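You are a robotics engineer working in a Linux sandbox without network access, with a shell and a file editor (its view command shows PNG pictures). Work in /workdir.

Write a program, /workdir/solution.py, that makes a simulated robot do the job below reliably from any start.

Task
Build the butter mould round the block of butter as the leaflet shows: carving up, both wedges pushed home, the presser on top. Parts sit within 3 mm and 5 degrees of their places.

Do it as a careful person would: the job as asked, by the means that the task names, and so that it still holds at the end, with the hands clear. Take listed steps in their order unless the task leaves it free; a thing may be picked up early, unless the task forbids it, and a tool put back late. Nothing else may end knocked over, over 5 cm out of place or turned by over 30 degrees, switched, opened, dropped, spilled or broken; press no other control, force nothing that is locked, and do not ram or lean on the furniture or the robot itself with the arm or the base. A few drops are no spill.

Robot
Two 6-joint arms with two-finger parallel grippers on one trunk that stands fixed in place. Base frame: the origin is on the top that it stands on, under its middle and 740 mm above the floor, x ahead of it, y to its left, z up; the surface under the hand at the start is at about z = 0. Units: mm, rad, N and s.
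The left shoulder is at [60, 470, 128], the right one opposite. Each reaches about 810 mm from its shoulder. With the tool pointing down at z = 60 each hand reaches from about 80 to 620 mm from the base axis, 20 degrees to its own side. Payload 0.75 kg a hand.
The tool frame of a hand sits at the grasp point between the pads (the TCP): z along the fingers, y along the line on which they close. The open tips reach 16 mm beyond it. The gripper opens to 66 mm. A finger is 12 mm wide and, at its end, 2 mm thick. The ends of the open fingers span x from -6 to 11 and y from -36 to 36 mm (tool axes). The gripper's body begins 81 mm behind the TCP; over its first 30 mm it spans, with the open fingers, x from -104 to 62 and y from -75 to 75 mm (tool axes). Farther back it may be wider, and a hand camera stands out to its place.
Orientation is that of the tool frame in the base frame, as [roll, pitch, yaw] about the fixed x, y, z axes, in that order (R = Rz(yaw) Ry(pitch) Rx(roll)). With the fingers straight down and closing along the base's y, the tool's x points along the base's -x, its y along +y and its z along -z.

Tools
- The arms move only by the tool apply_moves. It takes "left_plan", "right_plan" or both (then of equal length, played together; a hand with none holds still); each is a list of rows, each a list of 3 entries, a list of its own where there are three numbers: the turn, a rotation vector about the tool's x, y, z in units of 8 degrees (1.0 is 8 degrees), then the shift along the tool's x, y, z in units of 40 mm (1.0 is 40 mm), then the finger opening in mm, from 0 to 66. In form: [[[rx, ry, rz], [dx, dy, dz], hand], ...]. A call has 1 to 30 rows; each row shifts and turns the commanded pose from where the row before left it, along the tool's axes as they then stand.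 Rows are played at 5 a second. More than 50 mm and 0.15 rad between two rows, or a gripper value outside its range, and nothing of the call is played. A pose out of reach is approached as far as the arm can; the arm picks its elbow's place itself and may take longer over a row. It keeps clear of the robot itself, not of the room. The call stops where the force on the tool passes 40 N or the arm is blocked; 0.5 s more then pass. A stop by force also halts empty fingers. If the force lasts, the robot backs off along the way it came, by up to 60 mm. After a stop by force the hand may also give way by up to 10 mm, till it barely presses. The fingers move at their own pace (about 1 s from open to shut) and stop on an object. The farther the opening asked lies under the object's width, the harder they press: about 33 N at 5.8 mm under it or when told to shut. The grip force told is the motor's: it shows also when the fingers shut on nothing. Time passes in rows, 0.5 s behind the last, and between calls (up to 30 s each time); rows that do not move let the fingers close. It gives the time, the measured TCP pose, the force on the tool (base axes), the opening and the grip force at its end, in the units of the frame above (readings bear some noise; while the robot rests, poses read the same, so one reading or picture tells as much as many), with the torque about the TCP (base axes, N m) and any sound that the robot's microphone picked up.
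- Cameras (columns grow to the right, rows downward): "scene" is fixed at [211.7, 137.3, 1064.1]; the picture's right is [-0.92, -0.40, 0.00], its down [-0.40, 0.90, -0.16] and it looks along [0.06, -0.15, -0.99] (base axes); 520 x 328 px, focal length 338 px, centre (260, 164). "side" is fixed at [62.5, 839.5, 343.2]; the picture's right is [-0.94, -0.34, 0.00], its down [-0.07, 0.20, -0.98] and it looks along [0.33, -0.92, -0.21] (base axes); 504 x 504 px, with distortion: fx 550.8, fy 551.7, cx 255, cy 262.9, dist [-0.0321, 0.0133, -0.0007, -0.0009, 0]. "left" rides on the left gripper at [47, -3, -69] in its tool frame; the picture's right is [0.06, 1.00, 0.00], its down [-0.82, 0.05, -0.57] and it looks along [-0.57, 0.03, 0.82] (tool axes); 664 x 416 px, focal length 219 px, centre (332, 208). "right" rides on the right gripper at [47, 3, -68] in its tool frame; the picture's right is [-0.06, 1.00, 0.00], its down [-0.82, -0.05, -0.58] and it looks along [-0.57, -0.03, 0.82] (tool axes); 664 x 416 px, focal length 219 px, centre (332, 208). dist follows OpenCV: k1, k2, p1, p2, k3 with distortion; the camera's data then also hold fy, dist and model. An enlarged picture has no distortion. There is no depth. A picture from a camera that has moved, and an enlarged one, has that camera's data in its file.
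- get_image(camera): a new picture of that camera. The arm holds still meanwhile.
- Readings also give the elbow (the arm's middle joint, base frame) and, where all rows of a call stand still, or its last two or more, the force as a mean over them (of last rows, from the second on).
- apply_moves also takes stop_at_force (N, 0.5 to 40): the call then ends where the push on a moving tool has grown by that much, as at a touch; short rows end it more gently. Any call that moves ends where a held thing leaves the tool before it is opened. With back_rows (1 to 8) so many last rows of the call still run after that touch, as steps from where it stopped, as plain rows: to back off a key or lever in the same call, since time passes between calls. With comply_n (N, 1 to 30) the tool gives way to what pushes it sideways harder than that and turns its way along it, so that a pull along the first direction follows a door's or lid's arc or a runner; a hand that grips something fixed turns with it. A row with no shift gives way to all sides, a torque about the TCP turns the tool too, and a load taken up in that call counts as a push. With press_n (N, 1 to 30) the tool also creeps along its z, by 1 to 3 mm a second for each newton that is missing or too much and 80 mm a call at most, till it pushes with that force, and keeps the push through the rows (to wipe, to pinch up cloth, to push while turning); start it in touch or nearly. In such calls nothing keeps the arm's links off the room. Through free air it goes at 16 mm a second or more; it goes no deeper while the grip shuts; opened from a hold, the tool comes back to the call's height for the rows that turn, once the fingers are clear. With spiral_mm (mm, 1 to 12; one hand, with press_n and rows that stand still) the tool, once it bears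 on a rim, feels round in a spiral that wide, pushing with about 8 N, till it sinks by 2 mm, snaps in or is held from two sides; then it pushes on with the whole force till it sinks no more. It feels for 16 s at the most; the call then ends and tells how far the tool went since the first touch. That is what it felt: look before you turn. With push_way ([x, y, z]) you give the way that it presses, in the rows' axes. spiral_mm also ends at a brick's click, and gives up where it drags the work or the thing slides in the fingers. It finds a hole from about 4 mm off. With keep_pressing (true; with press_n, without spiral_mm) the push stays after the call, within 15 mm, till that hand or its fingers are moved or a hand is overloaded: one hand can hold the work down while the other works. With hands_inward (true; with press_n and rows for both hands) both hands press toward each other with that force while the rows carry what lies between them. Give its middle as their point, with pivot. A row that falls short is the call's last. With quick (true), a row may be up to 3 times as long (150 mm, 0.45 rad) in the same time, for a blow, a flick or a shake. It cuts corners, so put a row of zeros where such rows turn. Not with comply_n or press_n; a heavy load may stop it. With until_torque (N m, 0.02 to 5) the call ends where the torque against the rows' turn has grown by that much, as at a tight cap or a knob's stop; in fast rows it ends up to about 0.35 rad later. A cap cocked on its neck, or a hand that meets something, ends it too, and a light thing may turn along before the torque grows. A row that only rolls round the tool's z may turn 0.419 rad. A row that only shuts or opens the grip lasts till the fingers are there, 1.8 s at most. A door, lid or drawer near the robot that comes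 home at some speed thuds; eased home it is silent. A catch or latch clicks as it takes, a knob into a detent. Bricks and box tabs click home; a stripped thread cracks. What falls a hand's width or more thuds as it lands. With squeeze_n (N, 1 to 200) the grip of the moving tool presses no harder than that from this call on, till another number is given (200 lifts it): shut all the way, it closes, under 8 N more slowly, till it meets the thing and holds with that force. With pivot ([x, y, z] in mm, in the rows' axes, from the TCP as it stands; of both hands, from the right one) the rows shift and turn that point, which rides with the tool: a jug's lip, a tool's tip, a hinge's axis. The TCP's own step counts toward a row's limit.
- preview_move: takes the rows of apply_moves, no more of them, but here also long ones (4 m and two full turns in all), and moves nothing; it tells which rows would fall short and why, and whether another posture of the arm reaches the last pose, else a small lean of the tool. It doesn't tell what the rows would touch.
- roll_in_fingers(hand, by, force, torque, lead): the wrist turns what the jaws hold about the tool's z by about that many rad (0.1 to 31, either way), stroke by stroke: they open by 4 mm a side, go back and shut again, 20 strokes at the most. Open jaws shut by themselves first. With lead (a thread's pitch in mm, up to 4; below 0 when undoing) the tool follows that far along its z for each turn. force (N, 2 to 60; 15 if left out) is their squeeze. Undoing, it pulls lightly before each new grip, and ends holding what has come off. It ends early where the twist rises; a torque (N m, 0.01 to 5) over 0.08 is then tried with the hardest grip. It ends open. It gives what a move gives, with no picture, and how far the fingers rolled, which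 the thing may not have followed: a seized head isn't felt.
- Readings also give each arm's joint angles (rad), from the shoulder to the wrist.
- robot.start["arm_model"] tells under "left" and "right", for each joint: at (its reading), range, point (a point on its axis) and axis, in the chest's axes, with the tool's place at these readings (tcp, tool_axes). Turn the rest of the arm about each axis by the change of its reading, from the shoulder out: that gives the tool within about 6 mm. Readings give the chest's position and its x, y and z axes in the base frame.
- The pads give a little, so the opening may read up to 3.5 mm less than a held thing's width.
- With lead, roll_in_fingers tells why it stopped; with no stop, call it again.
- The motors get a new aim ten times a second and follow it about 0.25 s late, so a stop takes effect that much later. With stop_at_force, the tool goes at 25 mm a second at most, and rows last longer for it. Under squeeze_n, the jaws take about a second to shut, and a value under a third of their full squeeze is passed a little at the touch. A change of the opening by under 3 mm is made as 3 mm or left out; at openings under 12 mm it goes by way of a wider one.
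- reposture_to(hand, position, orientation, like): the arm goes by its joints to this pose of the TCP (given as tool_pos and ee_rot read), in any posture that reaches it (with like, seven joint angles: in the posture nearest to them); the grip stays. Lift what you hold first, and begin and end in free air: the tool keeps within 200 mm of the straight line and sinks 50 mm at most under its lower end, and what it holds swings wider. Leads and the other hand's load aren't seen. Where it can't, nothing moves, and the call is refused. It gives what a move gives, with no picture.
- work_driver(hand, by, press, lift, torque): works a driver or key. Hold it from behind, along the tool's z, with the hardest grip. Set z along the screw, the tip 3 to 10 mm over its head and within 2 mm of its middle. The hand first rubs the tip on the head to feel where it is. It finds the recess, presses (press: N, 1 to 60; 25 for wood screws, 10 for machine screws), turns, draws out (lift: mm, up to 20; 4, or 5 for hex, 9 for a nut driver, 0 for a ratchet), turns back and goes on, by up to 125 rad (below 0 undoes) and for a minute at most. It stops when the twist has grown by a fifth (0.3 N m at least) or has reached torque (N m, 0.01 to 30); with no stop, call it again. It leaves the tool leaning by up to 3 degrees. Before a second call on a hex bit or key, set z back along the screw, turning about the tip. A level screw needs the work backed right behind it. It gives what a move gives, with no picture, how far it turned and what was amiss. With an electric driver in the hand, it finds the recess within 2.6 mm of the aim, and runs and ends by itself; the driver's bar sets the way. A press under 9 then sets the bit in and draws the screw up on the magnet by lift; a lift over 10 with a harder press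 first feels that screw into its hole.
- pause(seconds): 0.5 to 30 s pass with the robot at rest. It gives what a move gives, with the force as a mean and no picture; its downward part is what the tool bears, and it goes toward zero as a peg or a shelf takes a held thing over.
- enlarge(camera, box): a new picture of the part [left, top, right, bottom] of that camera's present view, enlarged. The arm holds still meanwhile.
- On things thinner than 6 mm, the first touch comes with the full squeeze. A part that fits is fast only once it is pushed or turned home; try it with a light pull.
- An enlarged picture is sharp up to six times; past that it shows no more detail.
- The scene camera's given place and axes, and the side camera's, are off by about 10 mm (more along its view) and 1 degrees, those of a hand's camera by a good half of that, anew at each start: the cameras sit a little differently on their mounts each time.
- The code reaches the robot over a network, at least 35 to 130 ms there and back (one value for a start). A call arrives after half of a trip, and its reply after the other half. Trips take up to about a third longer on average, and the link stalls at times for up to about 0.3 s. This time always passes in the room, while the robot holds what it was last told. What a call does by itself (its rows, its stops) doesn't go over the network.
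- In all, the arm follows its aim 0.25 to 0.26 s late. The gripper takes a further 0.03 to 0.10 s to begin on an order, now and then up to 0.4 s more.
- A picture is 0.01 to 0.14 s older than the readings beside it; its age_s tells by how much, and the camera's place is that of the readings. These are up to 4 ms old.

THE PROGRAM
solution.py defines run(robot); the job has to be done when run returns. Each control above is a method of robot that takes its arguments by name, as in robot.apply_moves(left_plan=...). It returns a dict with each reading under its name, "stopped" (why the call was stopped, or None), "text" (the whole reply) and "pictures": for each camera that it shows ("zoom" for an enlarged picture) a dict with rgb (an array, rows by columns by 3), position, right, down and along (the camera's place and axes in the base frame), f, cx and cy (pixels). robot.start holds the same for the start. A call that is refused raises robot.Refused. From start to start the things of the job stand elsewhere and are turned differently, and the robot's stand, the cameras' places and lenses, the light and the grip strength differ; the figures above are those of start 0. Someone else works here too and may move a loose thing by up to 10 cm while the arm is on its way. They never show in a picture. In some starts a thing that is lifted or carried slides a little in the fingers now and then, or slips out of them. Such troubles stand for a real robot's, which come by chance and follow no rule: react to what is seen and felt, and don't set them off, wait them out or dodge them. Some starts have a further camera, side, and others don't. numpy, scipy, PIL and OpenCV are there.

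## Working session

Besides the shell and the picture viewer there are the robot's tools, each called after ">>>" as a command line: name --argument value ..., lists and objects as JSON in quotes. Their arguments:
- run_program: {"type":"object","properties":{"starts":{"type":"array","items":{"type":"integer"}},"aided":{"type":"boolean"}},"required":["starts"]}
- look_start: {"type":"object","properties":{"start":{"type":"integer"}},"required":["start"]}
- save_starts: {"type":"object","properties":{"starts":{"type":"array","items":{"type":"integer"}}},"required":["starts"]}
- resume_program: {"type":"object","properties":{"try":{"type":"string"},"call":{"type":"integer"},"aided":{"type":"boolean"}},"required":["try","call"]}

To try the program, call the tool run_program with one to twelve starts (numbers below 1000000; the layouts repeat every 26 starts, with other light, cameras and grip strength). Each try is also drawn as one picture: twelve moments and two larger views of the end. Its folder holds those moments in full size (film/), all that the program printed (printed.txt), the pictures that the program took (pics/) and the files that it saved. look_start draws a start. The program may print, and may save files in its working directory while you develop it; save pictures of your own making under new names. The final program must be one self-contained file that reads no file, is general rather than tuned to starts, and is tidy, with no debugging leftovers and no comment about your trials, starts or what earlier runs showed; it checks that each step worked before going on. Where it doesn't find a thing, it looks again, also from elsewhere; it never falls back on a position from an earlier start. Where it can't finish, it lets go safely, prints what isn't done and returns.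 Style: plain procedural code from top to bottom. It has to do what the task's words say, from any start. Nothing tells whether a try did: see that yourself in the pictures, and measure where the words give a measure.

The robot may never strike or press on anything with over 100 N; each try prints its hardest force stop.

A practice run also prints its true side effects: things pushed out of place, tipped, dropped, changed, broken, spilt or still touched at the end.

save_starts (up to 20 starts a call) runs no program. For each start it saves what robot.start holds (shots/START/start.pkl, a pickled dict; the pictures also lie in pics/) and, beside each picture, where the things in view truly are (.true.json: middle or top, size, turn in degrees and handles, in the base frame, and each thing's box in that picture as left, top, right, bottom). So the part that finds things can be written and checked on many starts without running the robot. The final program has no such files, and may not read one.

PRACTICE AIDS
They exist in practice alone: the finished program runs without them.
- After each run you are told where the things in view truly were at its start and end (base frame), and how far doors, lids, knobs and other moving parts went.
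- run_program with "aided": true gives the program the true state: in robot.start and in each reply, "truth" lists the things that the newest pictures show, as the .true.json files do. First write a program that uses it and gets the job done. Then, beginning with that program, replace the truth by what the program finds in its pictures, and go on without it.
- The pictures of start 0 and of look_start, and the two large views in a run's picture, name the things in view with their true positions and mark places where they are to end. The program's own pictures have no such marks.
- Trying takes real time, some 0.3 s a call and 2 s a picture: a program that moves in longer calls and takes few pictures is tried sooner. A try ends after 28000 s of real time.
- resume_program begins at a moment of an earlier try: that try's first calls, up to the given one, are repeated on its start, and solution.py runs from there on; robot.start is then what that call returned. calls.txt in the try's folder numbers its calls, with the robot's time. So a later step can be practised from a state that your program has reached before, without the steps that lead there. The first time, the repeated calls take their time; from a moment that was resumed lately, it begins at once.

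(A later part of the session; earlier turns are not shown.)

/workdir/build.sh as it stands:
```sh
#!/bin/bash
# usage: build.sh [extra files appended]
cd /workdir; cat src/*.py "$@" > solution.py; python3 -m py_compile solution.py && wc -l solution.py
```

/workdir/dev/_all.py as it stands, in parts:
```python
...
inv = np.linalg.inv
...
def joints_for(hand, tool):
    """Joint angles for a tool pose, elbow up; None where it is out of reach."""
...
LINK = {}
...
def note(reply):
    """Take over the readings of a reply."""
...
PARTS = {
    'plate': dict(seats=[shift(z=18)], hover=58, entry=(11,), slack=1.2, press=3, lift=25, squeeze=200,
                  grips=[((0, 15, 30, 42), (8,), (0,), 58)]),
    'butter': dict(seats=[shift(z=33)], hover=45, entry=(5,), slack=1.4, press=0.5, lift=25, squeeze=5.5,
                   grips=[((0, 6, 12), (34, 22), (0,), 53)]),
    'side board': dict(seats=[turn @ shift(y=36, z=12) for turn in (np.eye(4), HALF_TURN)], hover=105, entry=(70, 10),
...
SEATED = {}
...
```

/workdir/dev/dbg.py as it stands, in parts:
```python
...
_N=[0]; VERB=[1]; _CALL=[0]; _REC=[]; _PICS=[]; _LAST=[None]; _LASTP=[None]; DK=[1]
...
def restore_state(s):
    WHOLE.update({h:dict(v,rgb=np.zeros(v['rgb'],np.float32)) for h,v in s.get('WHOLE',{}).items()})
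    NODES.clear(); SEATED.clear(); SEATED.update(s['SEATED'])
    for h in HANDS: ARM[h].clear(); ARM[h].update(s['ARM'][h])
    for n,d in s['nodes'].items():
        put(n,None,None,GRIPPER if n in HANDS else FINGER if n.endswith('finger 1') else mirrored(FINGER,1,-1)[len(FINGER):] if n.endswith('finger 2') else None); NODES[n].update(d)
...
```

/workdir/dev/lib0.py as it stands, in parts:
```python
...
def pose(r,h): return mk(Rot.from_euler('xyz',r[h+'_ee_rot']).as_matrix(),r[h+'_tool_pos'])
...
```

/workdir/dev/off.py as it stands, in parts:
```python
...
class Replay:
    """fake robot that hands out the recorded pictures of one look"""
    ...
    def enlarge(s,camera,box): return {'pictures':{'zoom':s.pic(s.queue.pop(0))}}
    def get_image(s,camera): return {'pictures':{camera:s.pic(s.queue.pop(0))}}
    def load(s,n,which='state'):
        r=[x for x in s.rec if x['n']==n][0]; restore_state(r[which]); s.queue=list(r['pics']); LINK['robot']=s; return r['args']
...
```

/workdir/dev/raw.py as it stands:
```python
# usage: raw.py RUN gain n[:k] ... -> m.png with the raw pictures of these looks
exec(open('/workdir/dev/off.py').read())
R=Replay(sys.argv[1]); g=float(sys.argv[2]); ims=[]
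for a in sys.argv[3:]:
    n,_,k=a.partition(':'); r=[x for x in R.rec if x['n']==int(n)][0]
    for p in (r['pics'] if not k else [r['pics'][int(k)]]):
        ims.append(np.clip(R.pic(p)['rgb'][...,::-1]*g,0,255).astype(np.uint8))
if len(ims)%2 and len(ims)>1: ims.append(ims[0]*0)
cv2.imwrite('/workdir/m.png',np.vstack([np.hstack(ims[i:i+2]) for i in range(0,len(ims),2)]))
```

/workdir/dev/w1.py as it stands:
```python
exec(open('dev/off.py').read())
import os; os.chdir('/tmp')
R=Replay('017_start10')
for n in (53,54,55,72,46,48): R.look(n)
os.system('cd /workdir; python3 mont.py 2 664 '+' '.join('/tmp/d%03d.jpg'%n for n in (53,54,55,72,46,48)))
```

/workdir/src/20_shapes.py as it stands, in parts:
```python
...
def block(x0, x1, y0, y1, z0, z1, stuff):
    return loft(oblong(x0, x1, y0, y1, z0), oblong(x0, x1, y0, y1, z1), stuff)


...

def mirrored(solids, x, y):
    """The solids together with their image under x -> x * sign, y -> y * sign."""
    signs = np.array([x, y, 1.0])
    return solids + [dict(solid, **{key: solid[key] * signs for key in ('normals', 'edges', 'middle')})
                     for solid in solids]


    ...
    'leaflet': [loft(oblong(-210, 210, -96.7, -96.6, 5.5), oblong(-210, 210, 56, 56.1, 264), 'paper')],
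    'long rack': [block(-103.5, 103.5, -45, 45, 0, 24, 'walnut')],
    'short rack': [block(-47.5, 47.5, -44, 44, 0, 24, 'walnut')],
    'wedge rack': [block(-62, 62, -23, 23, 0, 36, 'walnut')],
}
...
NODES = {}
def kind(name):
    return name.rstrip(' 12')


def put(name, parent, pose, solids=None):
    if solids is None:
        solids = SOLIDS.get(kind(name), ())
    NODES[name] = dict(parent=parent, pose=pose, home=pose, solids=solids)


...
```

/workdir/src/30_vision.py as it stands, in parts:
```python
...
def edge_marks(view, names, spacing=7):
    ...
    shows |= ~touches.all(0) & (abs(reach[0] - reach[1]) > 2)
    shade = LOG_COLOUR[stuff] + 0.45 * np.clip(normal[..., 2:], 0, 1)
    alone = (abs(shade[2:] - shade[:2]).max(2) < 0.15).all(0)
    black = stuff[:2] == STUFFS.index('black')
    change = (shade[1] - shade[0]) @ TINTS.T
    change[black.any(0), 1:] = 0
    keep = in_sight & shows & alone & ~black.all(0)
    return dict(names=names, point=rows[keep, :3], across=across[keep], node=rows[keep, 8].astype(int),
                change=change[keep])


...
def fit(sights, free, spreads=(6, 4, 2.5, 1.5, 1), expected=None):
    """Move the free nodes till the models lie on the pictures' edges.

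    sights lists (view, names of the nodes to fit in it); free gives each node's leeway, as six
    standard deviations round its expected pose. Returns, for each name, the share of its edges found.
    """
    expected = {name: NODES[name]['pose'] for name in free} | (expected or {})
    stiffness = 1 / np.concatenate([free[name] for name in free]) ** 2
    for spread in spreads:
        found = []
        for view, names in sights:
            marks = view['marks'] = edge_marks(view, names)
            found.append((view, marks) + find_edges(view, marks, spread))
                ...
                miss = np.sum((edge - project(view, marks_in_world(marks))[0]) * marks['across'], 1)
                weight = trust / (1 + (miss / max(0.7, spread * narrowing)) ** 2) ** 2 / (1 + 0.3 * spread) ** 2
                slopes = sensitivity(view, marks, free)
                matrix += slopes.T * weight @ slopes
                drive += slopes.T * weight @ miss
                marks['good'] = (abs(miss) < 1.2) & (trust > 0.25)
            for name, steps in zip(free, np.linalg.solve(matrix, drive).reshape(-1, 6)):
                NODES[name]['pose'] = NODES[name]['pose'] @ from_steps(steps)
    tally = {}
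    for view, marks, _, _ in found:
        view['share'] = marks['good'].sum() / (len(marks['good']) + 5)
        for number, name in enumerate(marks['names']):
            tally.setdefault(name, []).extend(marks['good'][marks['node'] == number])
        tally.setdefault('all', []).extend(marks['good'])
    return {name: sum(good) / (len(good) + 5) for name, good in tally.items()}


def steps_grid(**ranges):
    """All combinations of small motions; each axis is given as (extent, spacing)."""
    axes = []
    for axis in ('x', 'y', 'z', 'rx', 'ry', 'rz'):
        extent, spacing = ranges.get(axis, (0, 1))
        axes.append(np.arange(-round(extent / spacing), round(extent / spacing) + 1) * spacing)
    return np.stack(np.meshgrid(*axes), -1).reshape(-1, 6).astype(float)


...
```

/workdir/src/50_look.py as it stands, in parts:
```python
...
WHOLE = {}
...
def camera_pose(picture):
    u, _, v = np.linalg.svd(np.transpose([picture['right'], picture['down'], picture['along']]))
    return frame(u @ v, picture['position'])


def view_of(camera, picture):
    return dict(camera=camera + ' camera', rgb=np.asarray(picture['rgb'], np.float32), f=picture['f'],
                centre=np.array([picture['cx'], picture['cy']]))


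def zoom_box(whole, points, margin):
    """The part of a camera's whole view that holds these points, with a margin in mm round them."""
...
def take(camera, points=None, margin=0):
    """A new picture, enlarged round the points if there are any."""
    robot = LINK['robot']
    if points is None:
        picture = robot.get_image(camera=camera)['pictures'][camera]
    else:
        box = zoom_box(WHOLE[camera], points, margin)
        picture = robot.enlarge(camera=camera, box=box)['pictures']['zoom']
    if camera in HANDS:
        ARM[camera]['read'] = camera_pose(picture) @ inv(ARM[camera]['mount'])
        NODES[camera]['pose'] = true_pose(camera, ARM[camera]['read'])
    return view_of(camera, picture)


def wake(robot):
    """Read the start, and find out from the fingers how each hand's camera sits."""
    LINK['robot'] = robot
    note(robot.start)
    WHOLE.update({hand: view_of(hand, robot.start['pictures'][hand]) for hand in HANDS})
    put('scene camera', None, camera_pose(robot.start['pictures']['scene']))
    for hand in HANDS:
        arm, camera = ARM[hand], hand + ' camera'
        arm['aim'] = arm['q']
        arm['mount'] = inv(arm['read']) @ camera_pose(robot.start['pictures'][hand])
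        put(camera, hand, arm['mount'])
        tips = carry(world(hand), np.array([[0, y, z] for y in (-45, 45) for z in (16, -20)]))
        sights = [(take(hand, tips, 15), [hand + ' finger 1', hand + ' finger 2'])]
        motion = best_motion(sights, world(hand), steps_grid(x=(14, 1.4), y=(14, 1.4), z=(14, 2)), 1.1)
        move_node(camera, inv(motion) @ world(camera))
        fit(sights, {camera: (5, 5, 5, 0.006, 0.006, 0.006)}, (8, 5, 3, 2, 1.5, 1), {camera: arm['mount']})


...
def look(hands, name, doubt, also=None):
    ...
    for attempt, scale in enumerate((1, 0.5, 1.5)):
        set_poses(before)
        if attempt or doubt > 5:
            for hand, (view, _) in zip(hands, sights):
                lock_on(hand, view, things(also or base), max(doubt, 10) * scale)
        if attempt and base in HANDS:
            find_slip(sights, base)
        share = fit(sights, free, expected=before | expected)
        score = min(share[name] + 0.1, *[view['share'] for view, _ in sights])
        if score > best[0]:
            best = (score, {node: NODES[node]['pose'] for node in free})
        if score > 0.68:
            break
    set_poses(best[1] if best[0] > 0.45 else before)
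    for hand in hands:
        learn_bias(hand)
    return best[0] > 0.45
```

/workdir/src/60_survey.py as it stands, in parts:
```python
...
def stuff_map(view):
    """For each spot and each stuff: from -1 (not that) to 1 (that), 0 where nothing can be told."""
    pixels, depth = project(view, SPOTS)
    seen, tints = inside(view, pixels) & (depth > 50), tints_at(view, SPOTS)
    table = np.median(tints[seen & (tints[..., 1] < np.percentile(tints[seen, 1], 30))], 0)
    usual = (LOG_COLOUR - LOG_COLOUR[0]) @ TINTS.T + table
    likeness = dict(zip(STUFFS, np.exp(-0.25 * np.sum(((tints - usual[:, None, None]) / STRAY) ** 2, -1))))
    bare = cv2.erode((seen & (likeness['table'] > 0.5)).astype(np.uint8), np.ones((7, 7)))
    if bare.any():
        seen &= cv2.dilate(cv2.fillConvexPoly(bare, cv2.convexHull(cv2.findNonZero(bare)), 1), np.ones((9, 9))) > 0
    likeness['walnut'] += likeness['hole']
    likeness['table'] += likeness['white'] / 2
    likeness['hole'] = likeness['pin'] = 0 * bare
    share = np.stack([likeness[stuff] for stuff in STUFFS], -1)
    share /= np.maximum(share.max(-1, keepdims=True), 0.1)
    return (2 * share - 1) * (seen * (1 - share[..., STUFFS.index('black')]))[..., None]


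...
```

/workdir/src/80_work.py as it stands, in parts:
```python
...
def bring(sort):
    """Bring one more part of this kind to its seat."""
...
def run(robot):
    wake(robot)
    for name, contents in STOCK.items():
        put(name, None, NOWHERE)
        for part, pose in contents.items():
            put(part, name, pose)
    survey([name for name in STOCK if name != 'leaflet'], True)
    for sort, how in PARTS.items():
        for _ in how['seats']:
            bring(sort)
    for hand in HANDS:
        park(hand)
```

```bash
cd /workdir && cat > dev/w3.py <<'E'
exec(open('dev/off.py').read())
R=Replay(sys.argv[1])
for r in R.rec:
    o=[]
    for h in r['args'][0]:
        a,b=r['state']['ARM'][h],r['after']['ARM'][h]
        q0,q1=joints_for(h,a['read']),joints_for(h,b['read'])
        o.append('%s d%s dq%s q-aim%s side%s'%(h[0],(b['read']-a['read'])[:3,3].round(1),((q1-q0)*1000).round().astype(int),((a['q']-a['aim'])*1000).round().astype(int),a['side'].astype(int)))
    print(r['n'],o[0], o[1][:44] if len(o)>1 else '')
E
python3 dev/w3.py 017_start10 | sed 's/  */ /g'
```

```text
0 l d[-0.3 0. -0. ] dq[0 0 1 0 0 1] q-aim[0 0 0 0 0 0] side[ 1 1 1 1 -1 1] 
1 l d[-0.3 -0.3 0.1] dq[ 1 1 -1 0 2 2] q-aim[-1 8 -6 -2 5 -5] side[ 1 1 1 -1 -1 -1] 
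2 l d[-0.1 -0.1 -0.3] dq[ 1 0 0 -1 -1 0] q-aim[ 0 3 -2 0 0 2] side[ 1 -1 1 1 -1 1] 
3 l d[ 0.5 0.5 -0.2] dq[ 0 0 0 -3 1 3] q-aim[0 0 0 0 0 0] side[ 1 1 1 -1 -1 1] r d[-0.6 -1.8 0. ] dq[ 0 -7 10 -3 -5 0] q-
4 l d[ 0. 0.6 -0.3] dq[ 1 -1 3 -5 -1 4] q-aim[ 1 1 -1 -1 -2 1] side[-1 1 -1 -1 -1 -1] r d[-0.5 -1.4 -0. ] dq[ 0 -5 8 -1 -4 0] q-
5 l d[0.2 1. 0.2] dq[ 0 -2 3 -2 1 0] q-aim[ 1 1 1 0 -5 -5] side[-1 1 1 -1 -1 -1] r d[-0.5 -1.4 -0. ] dq[ 0 -6 8 -1 -4 0] q-
6 l d[ 0.4 0.7 -0.1] dq[ 0 -2 3 -3 -2 1] q-aim[-1 4 -3 0 0 -8] side[-1 1 -1 -1 1 -1] r d[-0.5 -1.4 -0. ] dq[ 0 -6 8 -1 -4 0] q-
7 l d[0.5 0.5 0.1] dq[ 0 -1 1 -4 1 2] q-aim[-1 -1 1 2 0 -2] side[-1 1 -1 -1 1 -1] r d[-0.5 -1.4 -0. ] dq[ 0 -6 8 -2 -5 2] q-
8 l d[ 0.2 0.9 -0.2] dq[ 0 -1 3 -4 -1 3] q-aim[ 1 -2 -1 -2 1 0] side[ 1 -1 -1 -1 1 1] r d[-0.4 -1.6 -0.1] dq[-1 -6 8 -1 -5 0] q-
9 l d[0.4 1. 0.1] dq[-1 -2 4 -3 -1 1] q-aim[ 1 -6 -2 2 0 -1] side[ 1 1 1 -1 -1 1] r d[-0.4 -1.6 -0.1] dq[-1 -6 8 -1 -5 -1] q-
10 l d[ 0.5 0.7 -0. ] dq[ 0 -1 3 -4 -1 5] q-aim[ 2 -3 -3 3 -2 -1] side[ 1 -1 -1 1 1 -1] r d[-0.4 -1.6 -0. ] dq[-1 -6 8 -1 -4 -1] q-
11 l d[ 0.5 0.4 -0.1] dq[-3 0 0 0 -2 -1] q-aim[0 0 0 0 0 0] side[-1 -1 1 1 -1 1] 
12 l d[0.6 0.3 0.1] dq[-2 0 -1 0 -2 -1] q-aim[-1 3 3 -2 -2 4] side[ 1 1 1 -1 -1 1] 
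13 l d[ 0.4 -0. -0.1] dq[ 1 0 0 -1 -2 1] q-aim[ -6 2 1 2 1 -10] side[-1 1 1 -1 -1 -1] 
14 l d[-0.3 -0. -0.1] dq[ 1 0 1 -1 0 2] q-aim[0 0 0 0 0 0] side[ 1 1 1 1 -1 1] r d[-0.9 -1.3 -0.3] dq[ 0 -5 7 1 -3 -2] q-
15 l d[-0.4 -0.3 -0.1] dq[ 1 1 -1 0 1 2] q-aim[ 1 2 -3 -2 5 -1] side[ 1 1 -1 -1 -1 -1] r d[-0.9 -1.1 -0.1] dq[ 2 -5 6 -3 -3 3] q-
16 l d[-0.1 0.1 0.3] dq[ 0 -1 1 -1 0 2] q-aim[ 1 0 -2 -2 -2 1] side[ 1 1 1 1 -1 -1] r d[-0.9 -1.1 -0.1] dq[ 2 -4 5 -3 -3 3] q-
17 l d[-0.2 -0.2 0. ] dq[1 0 0 0 0 0] q-aim[ 2 -4 0 -2 3 3] side[ 1 -1 -1 1 1 -1] r d[-0.7 -1.1 -0.2] dq[ 1 -4 6 0 -3 -1] q-
18 l d[-0.3 0.3 -0.2] dq[ 0 -1 2 -1 -1 1] q-aim[0 0 0 0 0 0] side[-1 1 1 1 -1 1] 
19 l d[-0.2 0.2 0.1] dq[ 0 -1 2 -1 -1 2] q-aim[ 4 -5 7 -3 -10 6] side[-1 1 1 1 -1 1] 
20 l d[-0.7 0.5 0.1] dq[ 1 -3 4 -2 -1 1] q-aim[-1 -1 1 -3 -2 4] side[ 1 1 1 1 -1 1] 
21 l d[ 0. 0.9 -0. ] dq[ 0 -3 6 -2 -2 1] q-aim[0 0 0 0 0 0] side[ 1 1 -1 1 1 -1] r d[-0.4 -1.5 -0.1] dq[-1 -5 7 -2 -3 -1] q-
22 l d[0.3 1. 0.2] dq[ 0 -3 5 -3 -1 0] q-aim[ 1 -3 2 -2 -1 -2] side[ 1 -1 1 -1 -1 -1] r d[-0.7 -1.4 0. ] dq[-2 -5 6 0 -2 -3] q-
23 l d[ 0.1 0.6 -0.2] dq[ 0 -3 5 -2 -3 2] q-aim[ 1 -1 -1 1 1 2] side[ 1 1 -1 -1 -1 1] r d[-0.5 -1.6 0.1] dq[-2 -6 7 -1 -3 -2] q-
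24 l d[ 0.1 0.6 -0. ] dq[ 1 -2 4 -3 -2 2] q-aim[ 1 -8 9 -4 -9 1] side[ 1 1 -1 -1 1 -1] r d[-0.6 -1.6 0.1] dq[-2 -6 7 -1 -3 -2] q-
25 l d[ 0.5 0.9 -0.1] dq[-1 -2 4 -2 -2 0] q-aim[ 1 -8 2 -3 -9 -3] side[ 1 1 1 -1 -1 -1] r d[-0.7 -1.5 -0. ] dq[-1 -6 7 -1 -3 -1] q-
26 l d[ 0.5 0.7 -0.1] dq[-1 -1 3 -2 -1 1] q-aim[-1 -7 8 -3 -6 -5] side[ 1 -1 -1 -1 1 -1] r d[-0.8 -1.7 -0. ] dq[-1 -7 9 -2 -4 -1] q-
27 l d[ 0.6 0.4 -0.2] dq[-1 0 1 -2 -3 0] q-aim[0 0 0 0 0 0] side[-1 -1 1 1 -1 1] 
28 l d[0.6 0.4 0.2] dq[-1 -1 1 0 -3 0] q-aim[0 0 1 1 0 0] side[-1 1 -1 1 -1 1] 
29 l d[ 0.5 -0.1 0. ] dq[ 0 0 0 -2 -2 1] q-aim[-2 1 -1 5 1 -1] side[ 1 1 1 1 -1 -1] 
30 l d[ 0.4 0.4 -0.2] dq[ 0 -1 2 -3 -2 1] q-aim[0 0 0 0 0 0] side[ 1 -1 1 1 -1 1] r d[-0.7 -0.6 0.2] dq[ 2 -2 1 -2 3 3] q-
31 l d[-0.1 0.7 -0.2] dq[ 1 -2 4 -3 -1 1] q-aim[ 1 -1 3 -2 -5 7] side[ 1 1 -1 -1 -1 1] r d[-0.7 -0.6 0.1] dq[ 2 -2 2 -2 2 3] q-
32 l d[ 0.1 0.7 -0.4] dq[ 1 -2 5 -3 -2 1] q-aim[ 3 0 2 -2 -4 0] side[ 1 -1 1 -1 -1 -1] r d[-0.7 -0.7 0.1] dq[ 2 -2 2 -2 2 3] q-
33 l d[0.4 1. 0.3] dq[-1 -3 3 -3 -1 2] q-aim[-1 -1 -1 -1 1 -1] side[ 1 -1 -1 -1 -1 -1] r d[-0.7 -0.6 0.1] dq[ 2 -2 2 -2 1 3] q-
34 l d[ 0.1 0.6 -0. ] dq[ 0 -1 2 -3 0 2] q-aim[ 2 -1 3 -2 -5 0] side[-1 -1 1 1 -1 -1] r d[-0.5 -0.5 0.1] dq[ 2 -2 2 -2 1 2] q-
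35 l d[-0.2 0.4 0.2] dq[ 1 -2 3 -3 -1 2] q-aim[ 1 -3 -7 4 4 -5] side[-1 1 1 1 -1 -1] r d[-0.6 -0.5 -0. ] dq[ 2 -2 3 -2 0 3] q-
36 l d[ 0.2 0.8 -0.1] dq[ 0 -1 3 -3 0 3] q-aim[ 1 0 4 -2 0 2] side[-1 -1 -1 1 1 -1] r d[-0.6 -0.6 -0.1] dq[ 3 -1 2 -3 2 4] q-
37 r d[-0.7 -0.9 0.2] dq[ 0 -5 8 -1 -5 0] q-aim[0 0 0 0 0 0] side[-1 1 -1 1 1 -1] 
38 r d[-0.9 -0.9 0.2] dq[ 1 -5 7 -3 -3 2] q-aim[-2 -2 1 0 -1 -9] side[-1 1 -1 1 -1 -1] 
39 r d[-0.9 -0.9 0. ] dq[ 1 -4 7 -3 -3 2] q-aim[-1 2 -1 -2 -2 3] side[ 1 1 1 -1 -1 1] 
40 r d[-0.8 -1.4 -0.1] dq[ 1 -13 24 -3 -13 0] q-aim[0 0 0 0 0 0] side[ 1 1 -1 -1 -1 1] l d[-0.6 0.4 -0. ] dq[ 0 -4 4 -2 -2 -1] q-
41 r d[-0.9 -1.2 0.1] dq[ 1 -8 13 -2 -5 1] q-aim[1 0 2 0 1 0] side[ 1 1 -1 -1 1 1] l d[-0.4 0.6 -0.2] dq[ 0 -3 4 -3 -2 -1] q-
42 r d[-1. -1.1 0.3] dq[ 1 -10 16 -2 -9 2] q-aim[ 1 -1 2 0 1 1] side[ 1 -1 1 -1 1 1] l d[-0.5 0.8 -0.3] dq[ 0 -3 4 -3 0 0] q-
43 r d[-0.6 -1.1 -0.1] dq[ 1 -8 13 -3 -7 0] q-aim[ 1 1 -2 0 -1 1] side[ 1 -1 1 -1 -1 1] l d[-0.5 0.7 -0.1] dq[ 0 -2 3 -3 1 -1] q-
44 r d[-0.7 -1.3 0.1] dq[ 1 -6 10 -3 -5 3] q-aim[-3 -7 1 2 -1 2] side[-1 1 1 1 -1 -1] l d[-0.4 0.5 -0.3] dq[ 0 -3 4 -2 -2 -2] q-
45 r d[-1. -1.5 0.2] dq[ 1 -8 12 -2 -6 1] q-aim[-2 -4 3 3 6 -1] side[-1 -1 1 1 1 1] l d[-0.3 0.4 -0.3] dq[ 0 -2 3 -2 -1 -2] q-
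46 r d[-0.8 -1. 0.2] dq[ 0 -6 10 -2 -5 0] q-aim[0 0 0 0 0 0] side[-1 1 1 -1 1 -1] 
47 r d[-0.8 -0.8 0.5] dq[ 1 -6 9 -2 -5 1] q-aim[ 1 1 1 -3 2 4] side[-1 1 -1 -1 -1 1] 
48 r d[-1.1 -0.8 0.4] dq[ 1 -8 12 -3 -7 2] q-aim[ 1 2 -4 4 4 -2] side[ 1 1 1 1 -1 -1] 
49 r d[-0.7 -1.5 -0.3] dq[ 2 -10 18 -4 -8 2] q-aim[0 0 0 0 0 0] side[1 1 1 1 1 1] l d[-0.3 0.6 -0.2] dq[ 0 -3 4 -2 -2 -1] q-
50 r d[-0.7 -1.3 -0.1] dq[ 2 -9 16 -4 -9 1] q-aim[-1 -1 -1 1 -2 -1] side[-1 1 -1 1 1 -1] l d[-0.2 0.7 -0.2] dq[ 0 -3 4 -2 -1 -1] q-
51 r d[-0.8 -1.3 0. ] dq[ 2 -5 9 -3 -3 3] q-aim[-2 -1 -4 0 0 8] side[-1 1 1 1 -1 -1] l d[-0.2 0.9 -0.1] dq[-1 -3 5 -1 -1 -2] q-
52 r d[-0.6 -1.5 -0.1] dq[ 1 -6 10 -3 -4 3] q-aim[ 2 1 11 3 -5 10] side[-1 -1 -1 1 1 1] l d[-0.2 0.8 -0. ] dq[ 0 -3 4 -3 -1 -1] q-
53 r d[-0.1 -0.1 0.5] dq[ 1 0 -1 -2 2 2] q-aim[0 0 0 0 0 0] side[-1 -1 1 1 1 1] 
54 r d[0.1 0.1 0.2] dq[ 1 1 -2 -1 2 0] q-aim[ 2 3 0 0 -2 4] side[ 1 1 1 1 -1 -1] 
55 r d[-0.1 0.1 0.2] dq[ 1 0 0 -1 0 0] q-aim[ 0 1 1 2 -3 0] side[ 1 -1 1 -1 -1 -1] 
56 r d[ 1.1 -0.4 0.5] dq[-2 0 -1 1 0 -2] q-aim[0 0 0 0 0 0] side[ 1 1 -1 -1 -1 1] l d[-0.3 0.4 -0.1] dq[ 0 -1 1 0 2 0] q-
57 r d[ 1.5 -0.5 0.6] dq[-3 0 -3 1 2 -3] q-aim[ 0 3 -5 -4 -1 0] side[ 1 1 -1 -1 -1 1] l d[-0.4 0.4 -0.2] dq[ 1 -2 2 -1 0 0] q-
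58 r d[ 1.5 -0.2 0.3] dq[-4 1 -3 3 1 -5] q-aim[ 1 0 2 -5 -6 1] side[ 1 1 1 -1 -1 1] l d[-0.6 0.2 -0. ] dq[ 2 -1 0 -4 1 5] q-
59 r d[ 1.4 -0.4 0.5] dq[-3 1 -3 3 2 -3] q-aim[ 1 0 -2 -5 2 1] side[ 1 1 -1 -1 -1 1] l d[-0.4 0.2 -0. ] dq[ 2 0 0 -4 2 4] q-
60 r d[ 1.4 -0.3 0.5] dq[-3 1 -4 3 3 -3] q-aim[ 1 1 -4 -7 2 1] side[ 1 1 1 -1 -1 1] l d[-0.6 0.2 -0.1] dq[ 2 -1 0 -4 2 4] q-
61 r d[ 1.4 -0.6 0.4] dq[-3 -1 0 2 0 -3] q-aim[ 1 1 -2 -7 2 0] side[ 1 1 1 -1 -1 1] l d[-0.6 0.2 -0.1] dq[ 3 -2 2 -4 -1 5] q-
62 r d[ 1.4 -0.4 0.5] dq[-3 0 0 3 0 -4] q-aim[ 0 -2 0 0 1 -8] side[-1 -1 1 1 -1 -1] l d[-0.6 0.2 -0.1] dq[ 3 -2 2 -4 -1 4] q-
63 r d[ 1.2 -0.4 0.4] dq[-3 -1 1 3 -1 -3] q-aim[-2 -2 1 0 1 -2] side[-1 1 -1 1 1 -1] l d[-0.5 0.1 -0.2] dq[ 2 -1 2 -3 -1 3] q-
64 r d[ 1. -0.5 0.4] dq[-3 -1 1 3 0 -3] q-aim[-2 0 0 1 0 -1] side[-1 1 -1 1 1 -1] l d[-0.5 0.2 -0.1] dq[ 2 -2 1 -4 -1 5] q-
65 r d[1.6 0.3 0.6] dq[-3 1 -3 3 -2 -4] q-aim[ 1 2 -3 -6 -1 -1] side[ 1 1 -1 -1 -1 -1] l d[-0.5 0.1 -0.1] dq[ 3 -1 1 -4 -1 5] q-
66 r d[ 1.6 -0.3 0.6] dq[-4 1 -2 4 1 -4] q-aim[ 1 -3 5 -6 -3 3] side[ 1 1 -1 -1 1 1] l d[-0.5 0.2 -0.1] dq[ 2 -2 1 -4 0 5] q-
67 r d[ 1.3 -0.4 0.2] dq[-3 -1 1 4 -2 -4] q-aim[ 0 -1 -4 3 2 -4] side[-1 1 1 1 -1 -1] l d[-0.4 0.3 -0.2] dq[ 1 -1 1 -3 0 3] q-
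68 r d[ 1.6 -0.5 0.4] dq[-4 0 -1 3 1 -5] q-aim[ 0 -2 -7 4 4 -2] side[-1 1 1 1 -1 -1] l d[-0.4 0.3 -0.2] dq[ 1 -1 1 -3 1 3] q-
69 r d[ 1.4 -0.4 0.5] dq[-3 0 -2 3 1 -4] q-aim[ 0 -5 -14 5 9 -1] side[-1 1 1 1 -1 -1] l d[-0.4 0.4 -0.2] dq[ 2 -2 1 -4 0 4] q-
70 r d[ 1.2 -0.6 0.4] dq[-3 -2 2 2 -2 -4] q-aim[ 0 -12 -13 7 6 -1] side[-1 1 1 1 -1 -1] l d[-0.3 0.4 -0.2] dq[ 1 -1 1 -3 0 3] q-
71 r d[ 1.2 -0.4 0.5] dq[-3 0 -1 3 1 -5] q-aim[-1 2 -6 1 4 -2] side[-1 -1 1 1 1 -1] l d[-0.4 0.3 -0.2] dq[ 1 -1 1 -3 0 3] q-
72 r d[ 0.8 -2. 0.1] dq[-6 -5 5 0 -5 -6] q-aim[0 0 0 0 0 0] side[-1 -1 1 -1 1 -1] 
```

```bash
cd /workdir && python3 - <<'E'
p='src/50_look.py'; s=open(p).read()
old=s[s.index("    robot = LINK['robot']\n    if points is None:"):s.index('def wake(')]
new='''    robot = LINK['robot']
    if points is None:
        return view_of(camera, robot.get_image(camera=camera)['pictures'][camera])
    box = zoom_box(WHOLE[camera], points, margin)
    return view_of(camera, robot.enlarge(camera=camera, box=box)['pictures']['zoom'])


'''
s=s.replace(old,new)
s=s.replace('''        arm['mount'] = inv(arm['read']) @ camera_pose(robot.start['pictures'][hand])
        put(camera, hand, arm['mount'])
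''','''        put(camera, hand, inv(arm['read']) @ camera_pose(robot.start['pictures'][hand]))
''').replace("{camera: arm['mount']})","{camera: NODES[camera]['home']})")
s=s.replace("score = min(share[name] + 0.1, *[","score = min(share[name] + 0.1, *[")
open(p,'w').write(s)

p='src/20_shapes.py'; s=open(p).read()
s=s.replace('''def mirrored(solids, x, y):''','''def rack(x, y, height, slot):
    """A block with two dark slots in its top."""
    return [block(-x, x, -y, y, 0, height, 'walnut')] + mirrored([block(*slot, 8, height + 0.02, 'hole')], -1, -1)


def mirrored(solids, x, y):''')
s=s.replace("[block(-103.5, 103.5, -45, 45, 0, 24, 'walnut')]","rack(103.5, 45, 24, (-90.8, 90.8, 19.3, 32.7))")
s=s.replace("[block(-47.5, 47.5, -44, 44, 0, 24, 'walnut')]","rack(47.5, 44, 24, (-35.3, 35.3, 20.3, 31.7))")
s=s.replace("[block(-62, 62, -23, 23, 0, 36, 'walnut')]","rack(62, 23, 36, (18.2, 43.8, -5.2, 5.2))")
open(p,'w').write(s)

p='src/60_survey.py'; s=open(p).read()
s=s.replace('''    likeness['walnut'] += likeness['hole']
    likeness['table'] += likeness['white'] / 2
    likeness['hole'] = likeness['pin'] = 0 * bare
''','''    likeness['walnut'] = likeness['hole'] = likeness['walnut'] + likeness['hole']
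    likeness['table'] += likeness['white'] / 2
    likeness['pin'] = 0 * bare
''')
open(p,'w').write(s)

p='src/30_vision.py'; s=open(p).read()
s=s.replace('''                change=change[keep])''','''                change=change[keep], plain=(stuff[0] != stuff[1])[keep])''')
old=s[s.index("    tally = {}\n"):s.index("def steps_grid")]
new='''    tally = {}
    for view, marks, _, _ in found:
        counts = np.c_[marks['good'], np.where(marks['good'] | marks['plain'], 1, 0.4)]
        view['share'] = counts[:, 0].sum() / (counts[:, 1].sum() + 5)
        for number, name in enumerate(marks['names']):
            for key in (name, 'all'):
                tally[key] = tally.get(key, (0, 5)) + counts[marks['node'] == number].sum(0)
    return {name: good / count for name, (good, count) in tally.items()}


'''
s=s.replace(old,new)
s=s.replace("standard deviations round its expected pose. Returns, for each name, the share of its edges found.","standard deviations round its expected pose. Returns, for each name, the share of its edges found;\n    a missing edge counts less where it has the same stuff on both sides.")
open(p,'w').write(s)

p='src/80_work.py'; s=open(p).read()
s=s.replace('''    for sort, how in PARTS.items():
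        for _ in how['seats']:
            bring(sort)
''','''    build()


def build():
    for sort, how in PARTS.items():
        while sum(kind(name) == sort for name in SEATED) < len(how['seats']):
            bring(sort)
''')
open(p,'w').write(s)
E
cat > dev/res.py <<'E'
def _run(robot):
    LINK['robot']=robot
    restore_state(_pickle.load(open(RESUME,'rb'))); note(robot.start); _N[0]=500
    _CALL[0]=int(RESUME[-7:-4]) if RESUME[-8]=='e' else int(RESUME[-8:-4])
    build()
E
./mkall.sh; python3 dev/w1.py
```

```text
  look053 c0  0.60 v0.60 / 0.66 v0.62 / 0.02 v0.46 r[-10.6 2.2 -3.5|0.2 -0.4 -2.5] go
  look054 c0  0.48 v0.77 / 0.64 v0.80 go
  look055 c0  0.67 v0.84 go
  look072 c0  0.43 v0.73 / 0.53 v0.74 / 0.53 v0.74 r[-10.6 3.4 2.0|2.0 -1.5 -2.2] go
  look046 c0  0.85 v0.90 r[-7.1 2.2 1.4|1.4 -1.9 -2.2] go
  look048 c0  0.79 v0.86 go
```

View /workdir/m.png

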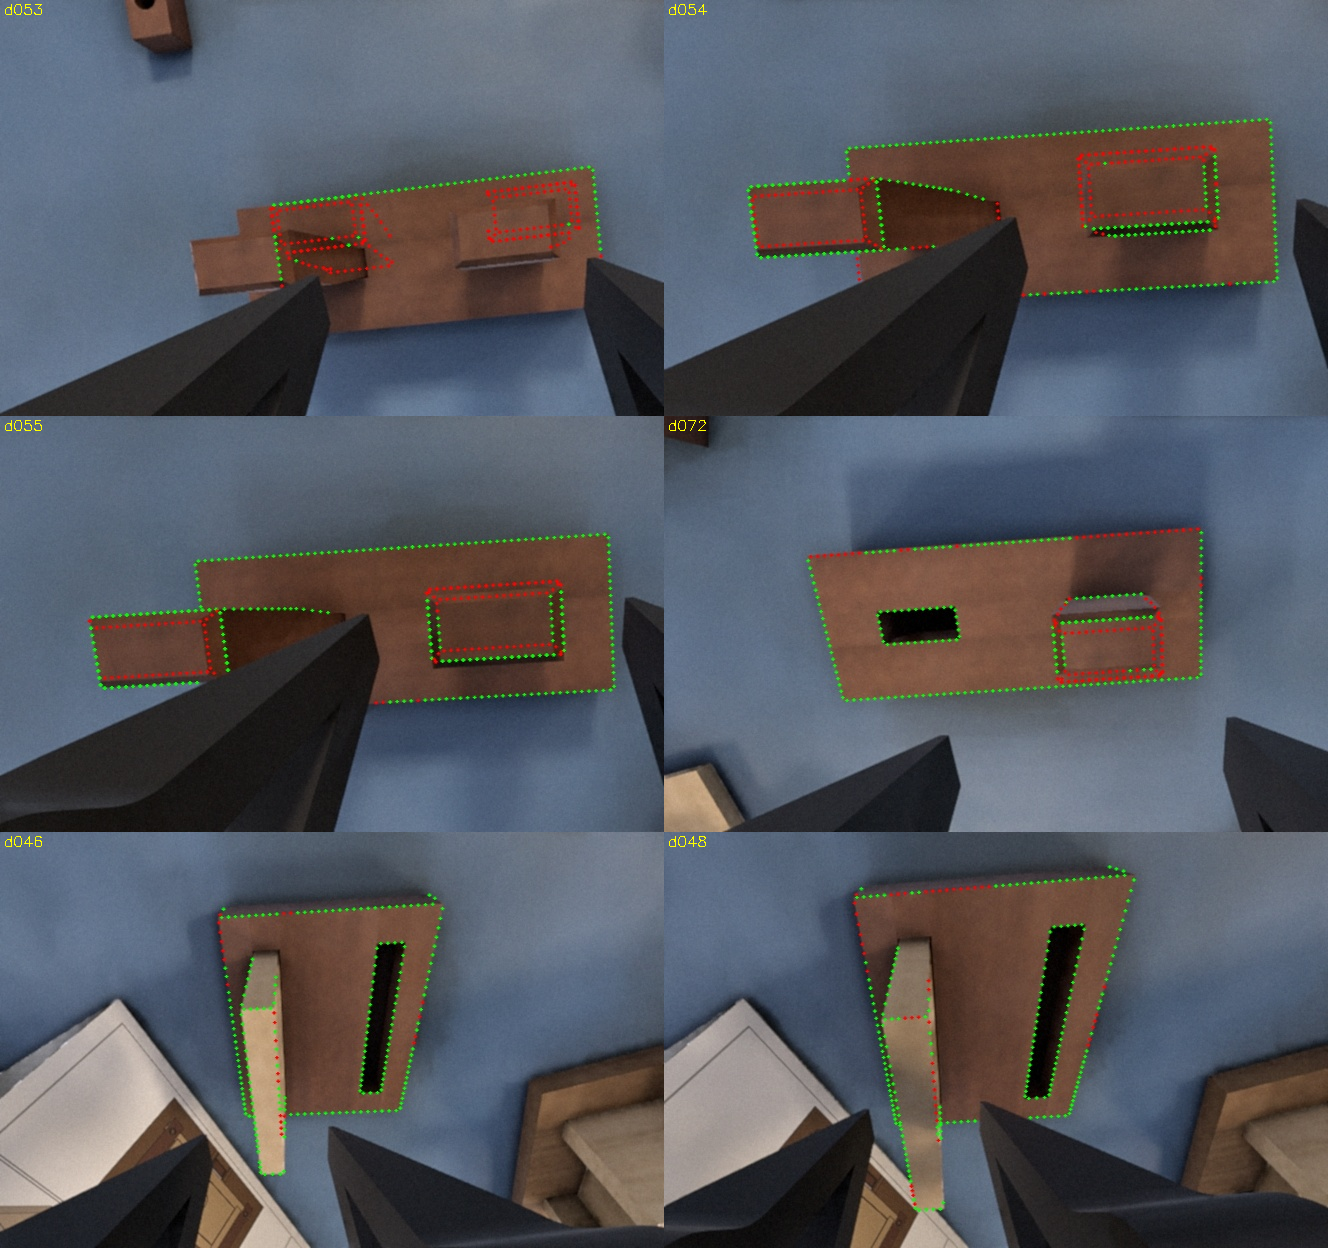

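```bash
cd /workdir && cat > res.sh <<'E'
#!/bin/bash
# usage: res.sh RUN CALL [extras]  -> solution.py that goes on from that run's saved state
cd /workdir; echo "RESUME='/workdir/runs/$1/state$(printf %03d $2).pkl'" > dev/_res.py; shift; shift; ./build.sh dev/dbg.py dev/_res.py dev/res.py "$@"
E
chmod +x res.sh; ./res.sh 017_start10 419; sed -n 415,422p runs/017_start10/calls.txt
```

```text
1656 solution.py
415 591.0 s apply_moves
416 592.1 s apply_moves
417 594.1 s apply_moves
418 594.2 s enlarge
419 594.2 s enlarge
420 601.2 s apply_moves
421 602.2 s apply_moves
422 608.0 s apply_moves
```

>>> resume_program --try "017_start10" --call 419 --aided true

```text
start 10: the program crashed; ended at 914 s after 182 calls; force stops 0; side effects: mould presser is still touched; picture: runs/018_start10/film.png
truly, at the start (base frame, mm): butter mould bed middle [269.0, 44.0, 32.0], turned -7.0 degrees; carved wheat plate middle [263.0, 202.0, 8.0], turned -21.0 degrees; block of cold butter middle [237.0, 425.0, 28.0], turned -87.0 degrees; grooved side board middle [427.0, 263.0, 61.0], turned -83.0 degrees; grooved side board middle [478.0, 269.0, 61.0], turned -83.0 degrees; end board middle [441.0, -111.0, 48.0], turned -23.0 degrees; end board middle [489.0, -131.0, 48.0], turned -23.0 degrees; wedge middle [341.0, -217.0, 57.0], turned -93.0 degrees; tie bar middle [103.0, -186.0, 8.0], turned -67.0 degrees; wedge middle [338.0, -279.0, 57.0], turned -93.0 degrees; tie bar middle [191.0, -335.0, 8.0], turned -92.0 degrees; presser middle [231.0, -86.0, 30.0], turned 9.0 degrees; long drying block middle [452.0, 266.0, 12.0], turned -83.0 degrees; wedge block middle [339.0, -248.0, 18.0], turned -93.0 degrees; short drying block middle [465.0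, -121.0, 12.0], turned -113.0 degrees; butter slab middle [271.0, 417.0, 3.0], turned -68.0 degrees
truly, at the end (base frame, mm): butter mould bed middle [269.0, 45.0, 32.0], turned -6.0 degrees; carved wheat plate middle [269.0, 46.0, 26.0], turned 174.0 degrees; block of cold butter middle [269.0, 44.0, 55.0], turned 174.0 degrees; grooved side board middle [266.0, 10.0, 65.0], turned 174.0 degrees; grooved side board middle [274.0, 81.0, 65.0], turned -6.0 degrees; end board middle [335.0, 38.0, 58.0], turned -6.0 degrees; end board middle [205.0, 53.0, 58.0], turned -6.0 degrees; wedge middle [275.0, 93.0, 67.0], turned 174.0 degrees; tie bar middle [190.0, 54.0, 105.0], turned -6.0 degrees; wedge middle [263.0, -2.0, 67.0], turned -6.0 degrees; tie bar middle [349.0, 37.0, 105.0], turned 174.0 degrees; presser middle [233.0, -85.0, 56.0], turned 9.0 degrees; wedge block middle [338.0, -250.0, 18.0], turned -94.0 degrees; short drying block middle [463.0, -121.0, 12.0], turned -112.0 degrees; long drying block middle [451.0, 266.0, 12.0], turned -83.0 degrees; leaflet middle [644.0, 39.0, 133.0], turned -88.0 degrees
1 -0.0]
  look517 c515  0.53 v0.90,0.80 / 0.74 v0.90,0.90 go 1.3 2.1 1.4 2.7 3.5 2.3
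      misfit 1.8 1.9 [-1.7 0.4 1.0|-0.0 1.0 0.2]
  look518 c523  0.69 v0.87,0.90 go 1.8 2.4 4.0 1.7 1.8 1.2
      misfit 1.8 1.0 [1.7 0.4 0.9|-0.2 -0.0 0.1]
  look519 c531  0.71 v0.89,0.89 go 2.1 2.1 4.1 3.1 1.8 1.8
      misfit 1.5 1.6 [0.6 1.3 1.4|-0.1 -0.3 0.1]
    WIGGLE [-1.2 -2.3 10. ]
  look520 c538  0.76 v0.90,0.91 go 3.7 11.2 0.4 2.5
      misfit 1.1 1.9 [1.1 0.1 0.5|-0.3 -1.6 -0.0]
  look521 c543  0.80 v0.93,0.90 go 1.6
      misfit 1.2 0.5 [1.1 0.0 0.0|0.4 -0.5 -0.3]
PLAN c543 tie bar 2 right 0.6 at[0. 0. 8.] z[-0.2 -0.  -1. ] x[ 1.   0.  -0.2] 1s
  look522 c548  0.89 v0.89 r[-18.9 8.2 1.5|2.7 -0.6 -2.1] go
  look523 c550  0.86 v0.86 go 1.1
  look524 c553  0.87 v0.87 go 2.0 1.4
  look525 c567  0.87 v0.85,0.88 r[-12.8 5.4 3.9|2.5 -0.6 -1.8] l[-17.9 -3.8 1.3|-1.2 2.7 -1.8] g[0.1 -0.1 0.3|0.5 -0.5 -0.2] go 1.8 2.4 2.1 1.3 0.6
  look526 c575  0.88 v0.83,0.87 go 3.1 2.8 2.2 1.0 2.6 1.5
      misfit 1.0 1.4 [-0.1 0.7 1.2|0.5 -0.1 -0.4]
  look527 c580  0.85 v0.84,0.90 go 4.0 3.5 3.3
      misfit 0.7 0.8 [-0.1 0.4 -0.2|0.1 0.7 0.3]
  look528 c585  0.79 v0.83,0.89 go 0.7
      misfit 0.9 0.6 [-0.2 0.6 -0.5|0.5 0.0 0.3]
PLAN c585 presser left 0.1 at[ 0.  0. 47.] z[-0.   0.2 -1. ] x[-0.  -1.  -0.2] 1s
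  look529 c590  0.89 v0.89 l[-18.1 -4.2 3.2|-2.2 1.5 -2.1] go
  look530 c593  0.92 v0.92 go 3.9 0.5
  look531 c595  0.94 v0.94 go 1.3
  ROUTE left None 5.1s
real 326 s, cpu 73 s
Traceback (most recent call last):
  File "solution.py", line 1648, in run
    try: _run(_Robot(robot))
         ~~~~^^^^^^^^^^^^^^^
  File "solution.py", line 1656, in _run
    build()
    ~~~~~^^
  File "solution.py", line 1551, in build
    bring(sort)
    ~~~~~^^^^^^
  File "solution.py", line 1535, in bring
    set_in(hand, part, plan['seat'])
    ~~~~~~^^^^^^^^^^^^^^^^^^^^^^^^^^
  File "solution.py", line 1488, in set_in
    travel_to(hand, tool_for(hand, over_seat(seat, how['hover'])))
    ~~~~~~~~~^^^^^^^^^^^^^^^^^^^^^^^^^^^^^^^^^^^^^^^^^^^^^^^^^^^^^
  File "solution.py", line 1362, in travel_to
    travel(hand, q)
    ~~~~~~^^^^^^^^^
  File "solution.py", line 772, in travel
    raise Trouble(f'no clear way for the {hand} hand')
<run_path>.Trouble: no clear way for the left hand
```

```bash
cd /workdir; cut -c1-190 runs/018_start10/printed.txt | sed -n 1,42p; ls runs/018_start10 | grep -v jpg
```

```text
PLAN c419 wedge 2 right 0.2 at[ 0.  0. 87.] z[ 0.   0.2 -1. ] x[0.  1.  0.2] 1s
  look500 c424  0.56 v0.75 / 0.56 v0.75 / 0.44 v0.73 r[-10.8 3.2 1.6|2.1 -1.6 -2.2] go
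  look501 c426  0.47 v0.71 / 0.78 v0.82 go 0.7
  look502 c428  0.81 v0.79 go 1.3
  look503 c441  0.76 v0.91,0.91 r[-6.9 2.4 3.0|2.0 -0.7 -2.1] l[-9.5 -6.6 -0.3|-1.0 1.3 -1.9] g[-0.5 0.0 -0.0|-0.6 0.1 -0.0] go 2.2 1.3 3.0
  look504 c445  0.83 v0.94,0.91 go 3.6 1.5
      misfit 0.8 1.5 [0.3 -0.8 -1.5|-0.2 0.1 -0.2]
  look505 c448  0.81 v0.95,0.92 go 1.2
      misfit 0.9 1.1 [-0.2 -0.8 -1.0|0.0 0.2 -0.4]
  look506 c456  0.68 v0.92,0.92 go 1.4 1.2 0.4 0.4 0.4 1.2
      misfit 0.5 1.1 [-0.4 -0.2 -1.0|-0.3 0.2 -0.2]
  look507 c460  0.70 v0.93,0.91 go 5.3
      misfit 0.9 1.3 [-0.9 0.3 -1.2|-0.9 0.1 -0.1]
   force [1.2 0.3 9.1] [-0.4  1.4  5.1]
  look508 c464  0.72 v0.92,0.90 go 9.0
      misfit 0.4 1.7 [-0.4 -0.2 -1.5|-1.7 -0.1 -0.1]
   force [ 0.1 -0.4 10.9] [-0.3  2.3  8.7]
  look509 c468  0.68 v0.92,0.90 go 12.8
      misfit 0.8 2.3 [-0.3 -0.8 -2.0|-2.5 -0.1 -0.1]
   force [-0.2 -2.2 14.9] [-0.2  3.  12.6]
  look510 c474  0.75 v0.94,0.90 go 0.6 2.1
      misfit 2.0 2.0 [-0.3 -2.0 -1.7|-1.4 -0.3 -0.0]
PLAN c474 tie bar 1 right 1.0 at[-24.   0.   8.] z[ 0.2 -0.  -1. ] x[1.  0.  0.2] 2s
  look511 c479  0.69 v0.69 r[-11.1 3.0 -0.9|2.0 -1.1 -2.2] go
  look512 c481  0.89 v0.89 go 1.1
  look513 c483  0.94 v0.94 go 1.1
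  look514 c493  0.46 v0.80,0.66 / 0.57 v0.89,0.50 / 0.46 v0.73,0.70 r[-16.1 4.7 3.4|2.1 -2.2 -1.5] l[-1.6 -9.7 7.0|-2.1 0.5 -1.0] g[-0.9 -0.2 0.8|0.3 0.7 0.0] go 1.4 3.9
  look515 c499  0.54 v0.88,0.67 / 0.46 v0.86,0.67 / 0.53 v0.87,0.83 go 1.0 1.4 1.9 0.4
      misfit 2.1 2.4 [0.7 -1.6 -0.8|0.8 1.7 0.4]
  look516 c507  0.66 v0.92,0.78 go 2.4 2.1 1.7 1.6 1.5 2.2
      misfit 2.1 0.2 [-1.1 1.8 0.0|0.5 0.1 -0.0]
  look517 c515  0.53 v0.90,0.80 / 0.74 v0.90,0.90 go 1.3 2.1 1.4 2.7 3.5 2.3
      misfit 1.8 1.9 [-1.7 0.4 1.0|-0.0 1.0 0.2]
  look518 c523  0.69 v0.87,0.90 go 1.8 2.4 4.0 1.7 1.8 1.2
      misfit 1.8 1.0 [1.7 0.4 0.9|-0.2 -0.0 0.1]
  look519 c531  0.71 v0.89,0.89 go 2.1 2.1 4.1 3.1 1.8 1.8
      misfit 1.5 1.6 [0.6 1.3 1.4|-0.1 -0.3 0.1]
    WIGGLE [-1.2 -2.3 10. ]
  look520 c538  0.76 v0.90,0.91 go 3.7 11.2 0.4 2.5
      misfit 1.1 1.9 [1.1 0.1 0.5|-0.3 -1.6 -0.0]
  look521 c543  0.80 v0.93,0.90 go 1.6
      misfit 1.2 0.5 [1.1 0.0 0.0|0.4 -0.5 -0.3]
calls.txt
film
film.png
looks.pkl
pics
printed.txt
route601.pkl
solution.py
state419.pkl
state474.pkl
state543.pkl
state585.pkl
```

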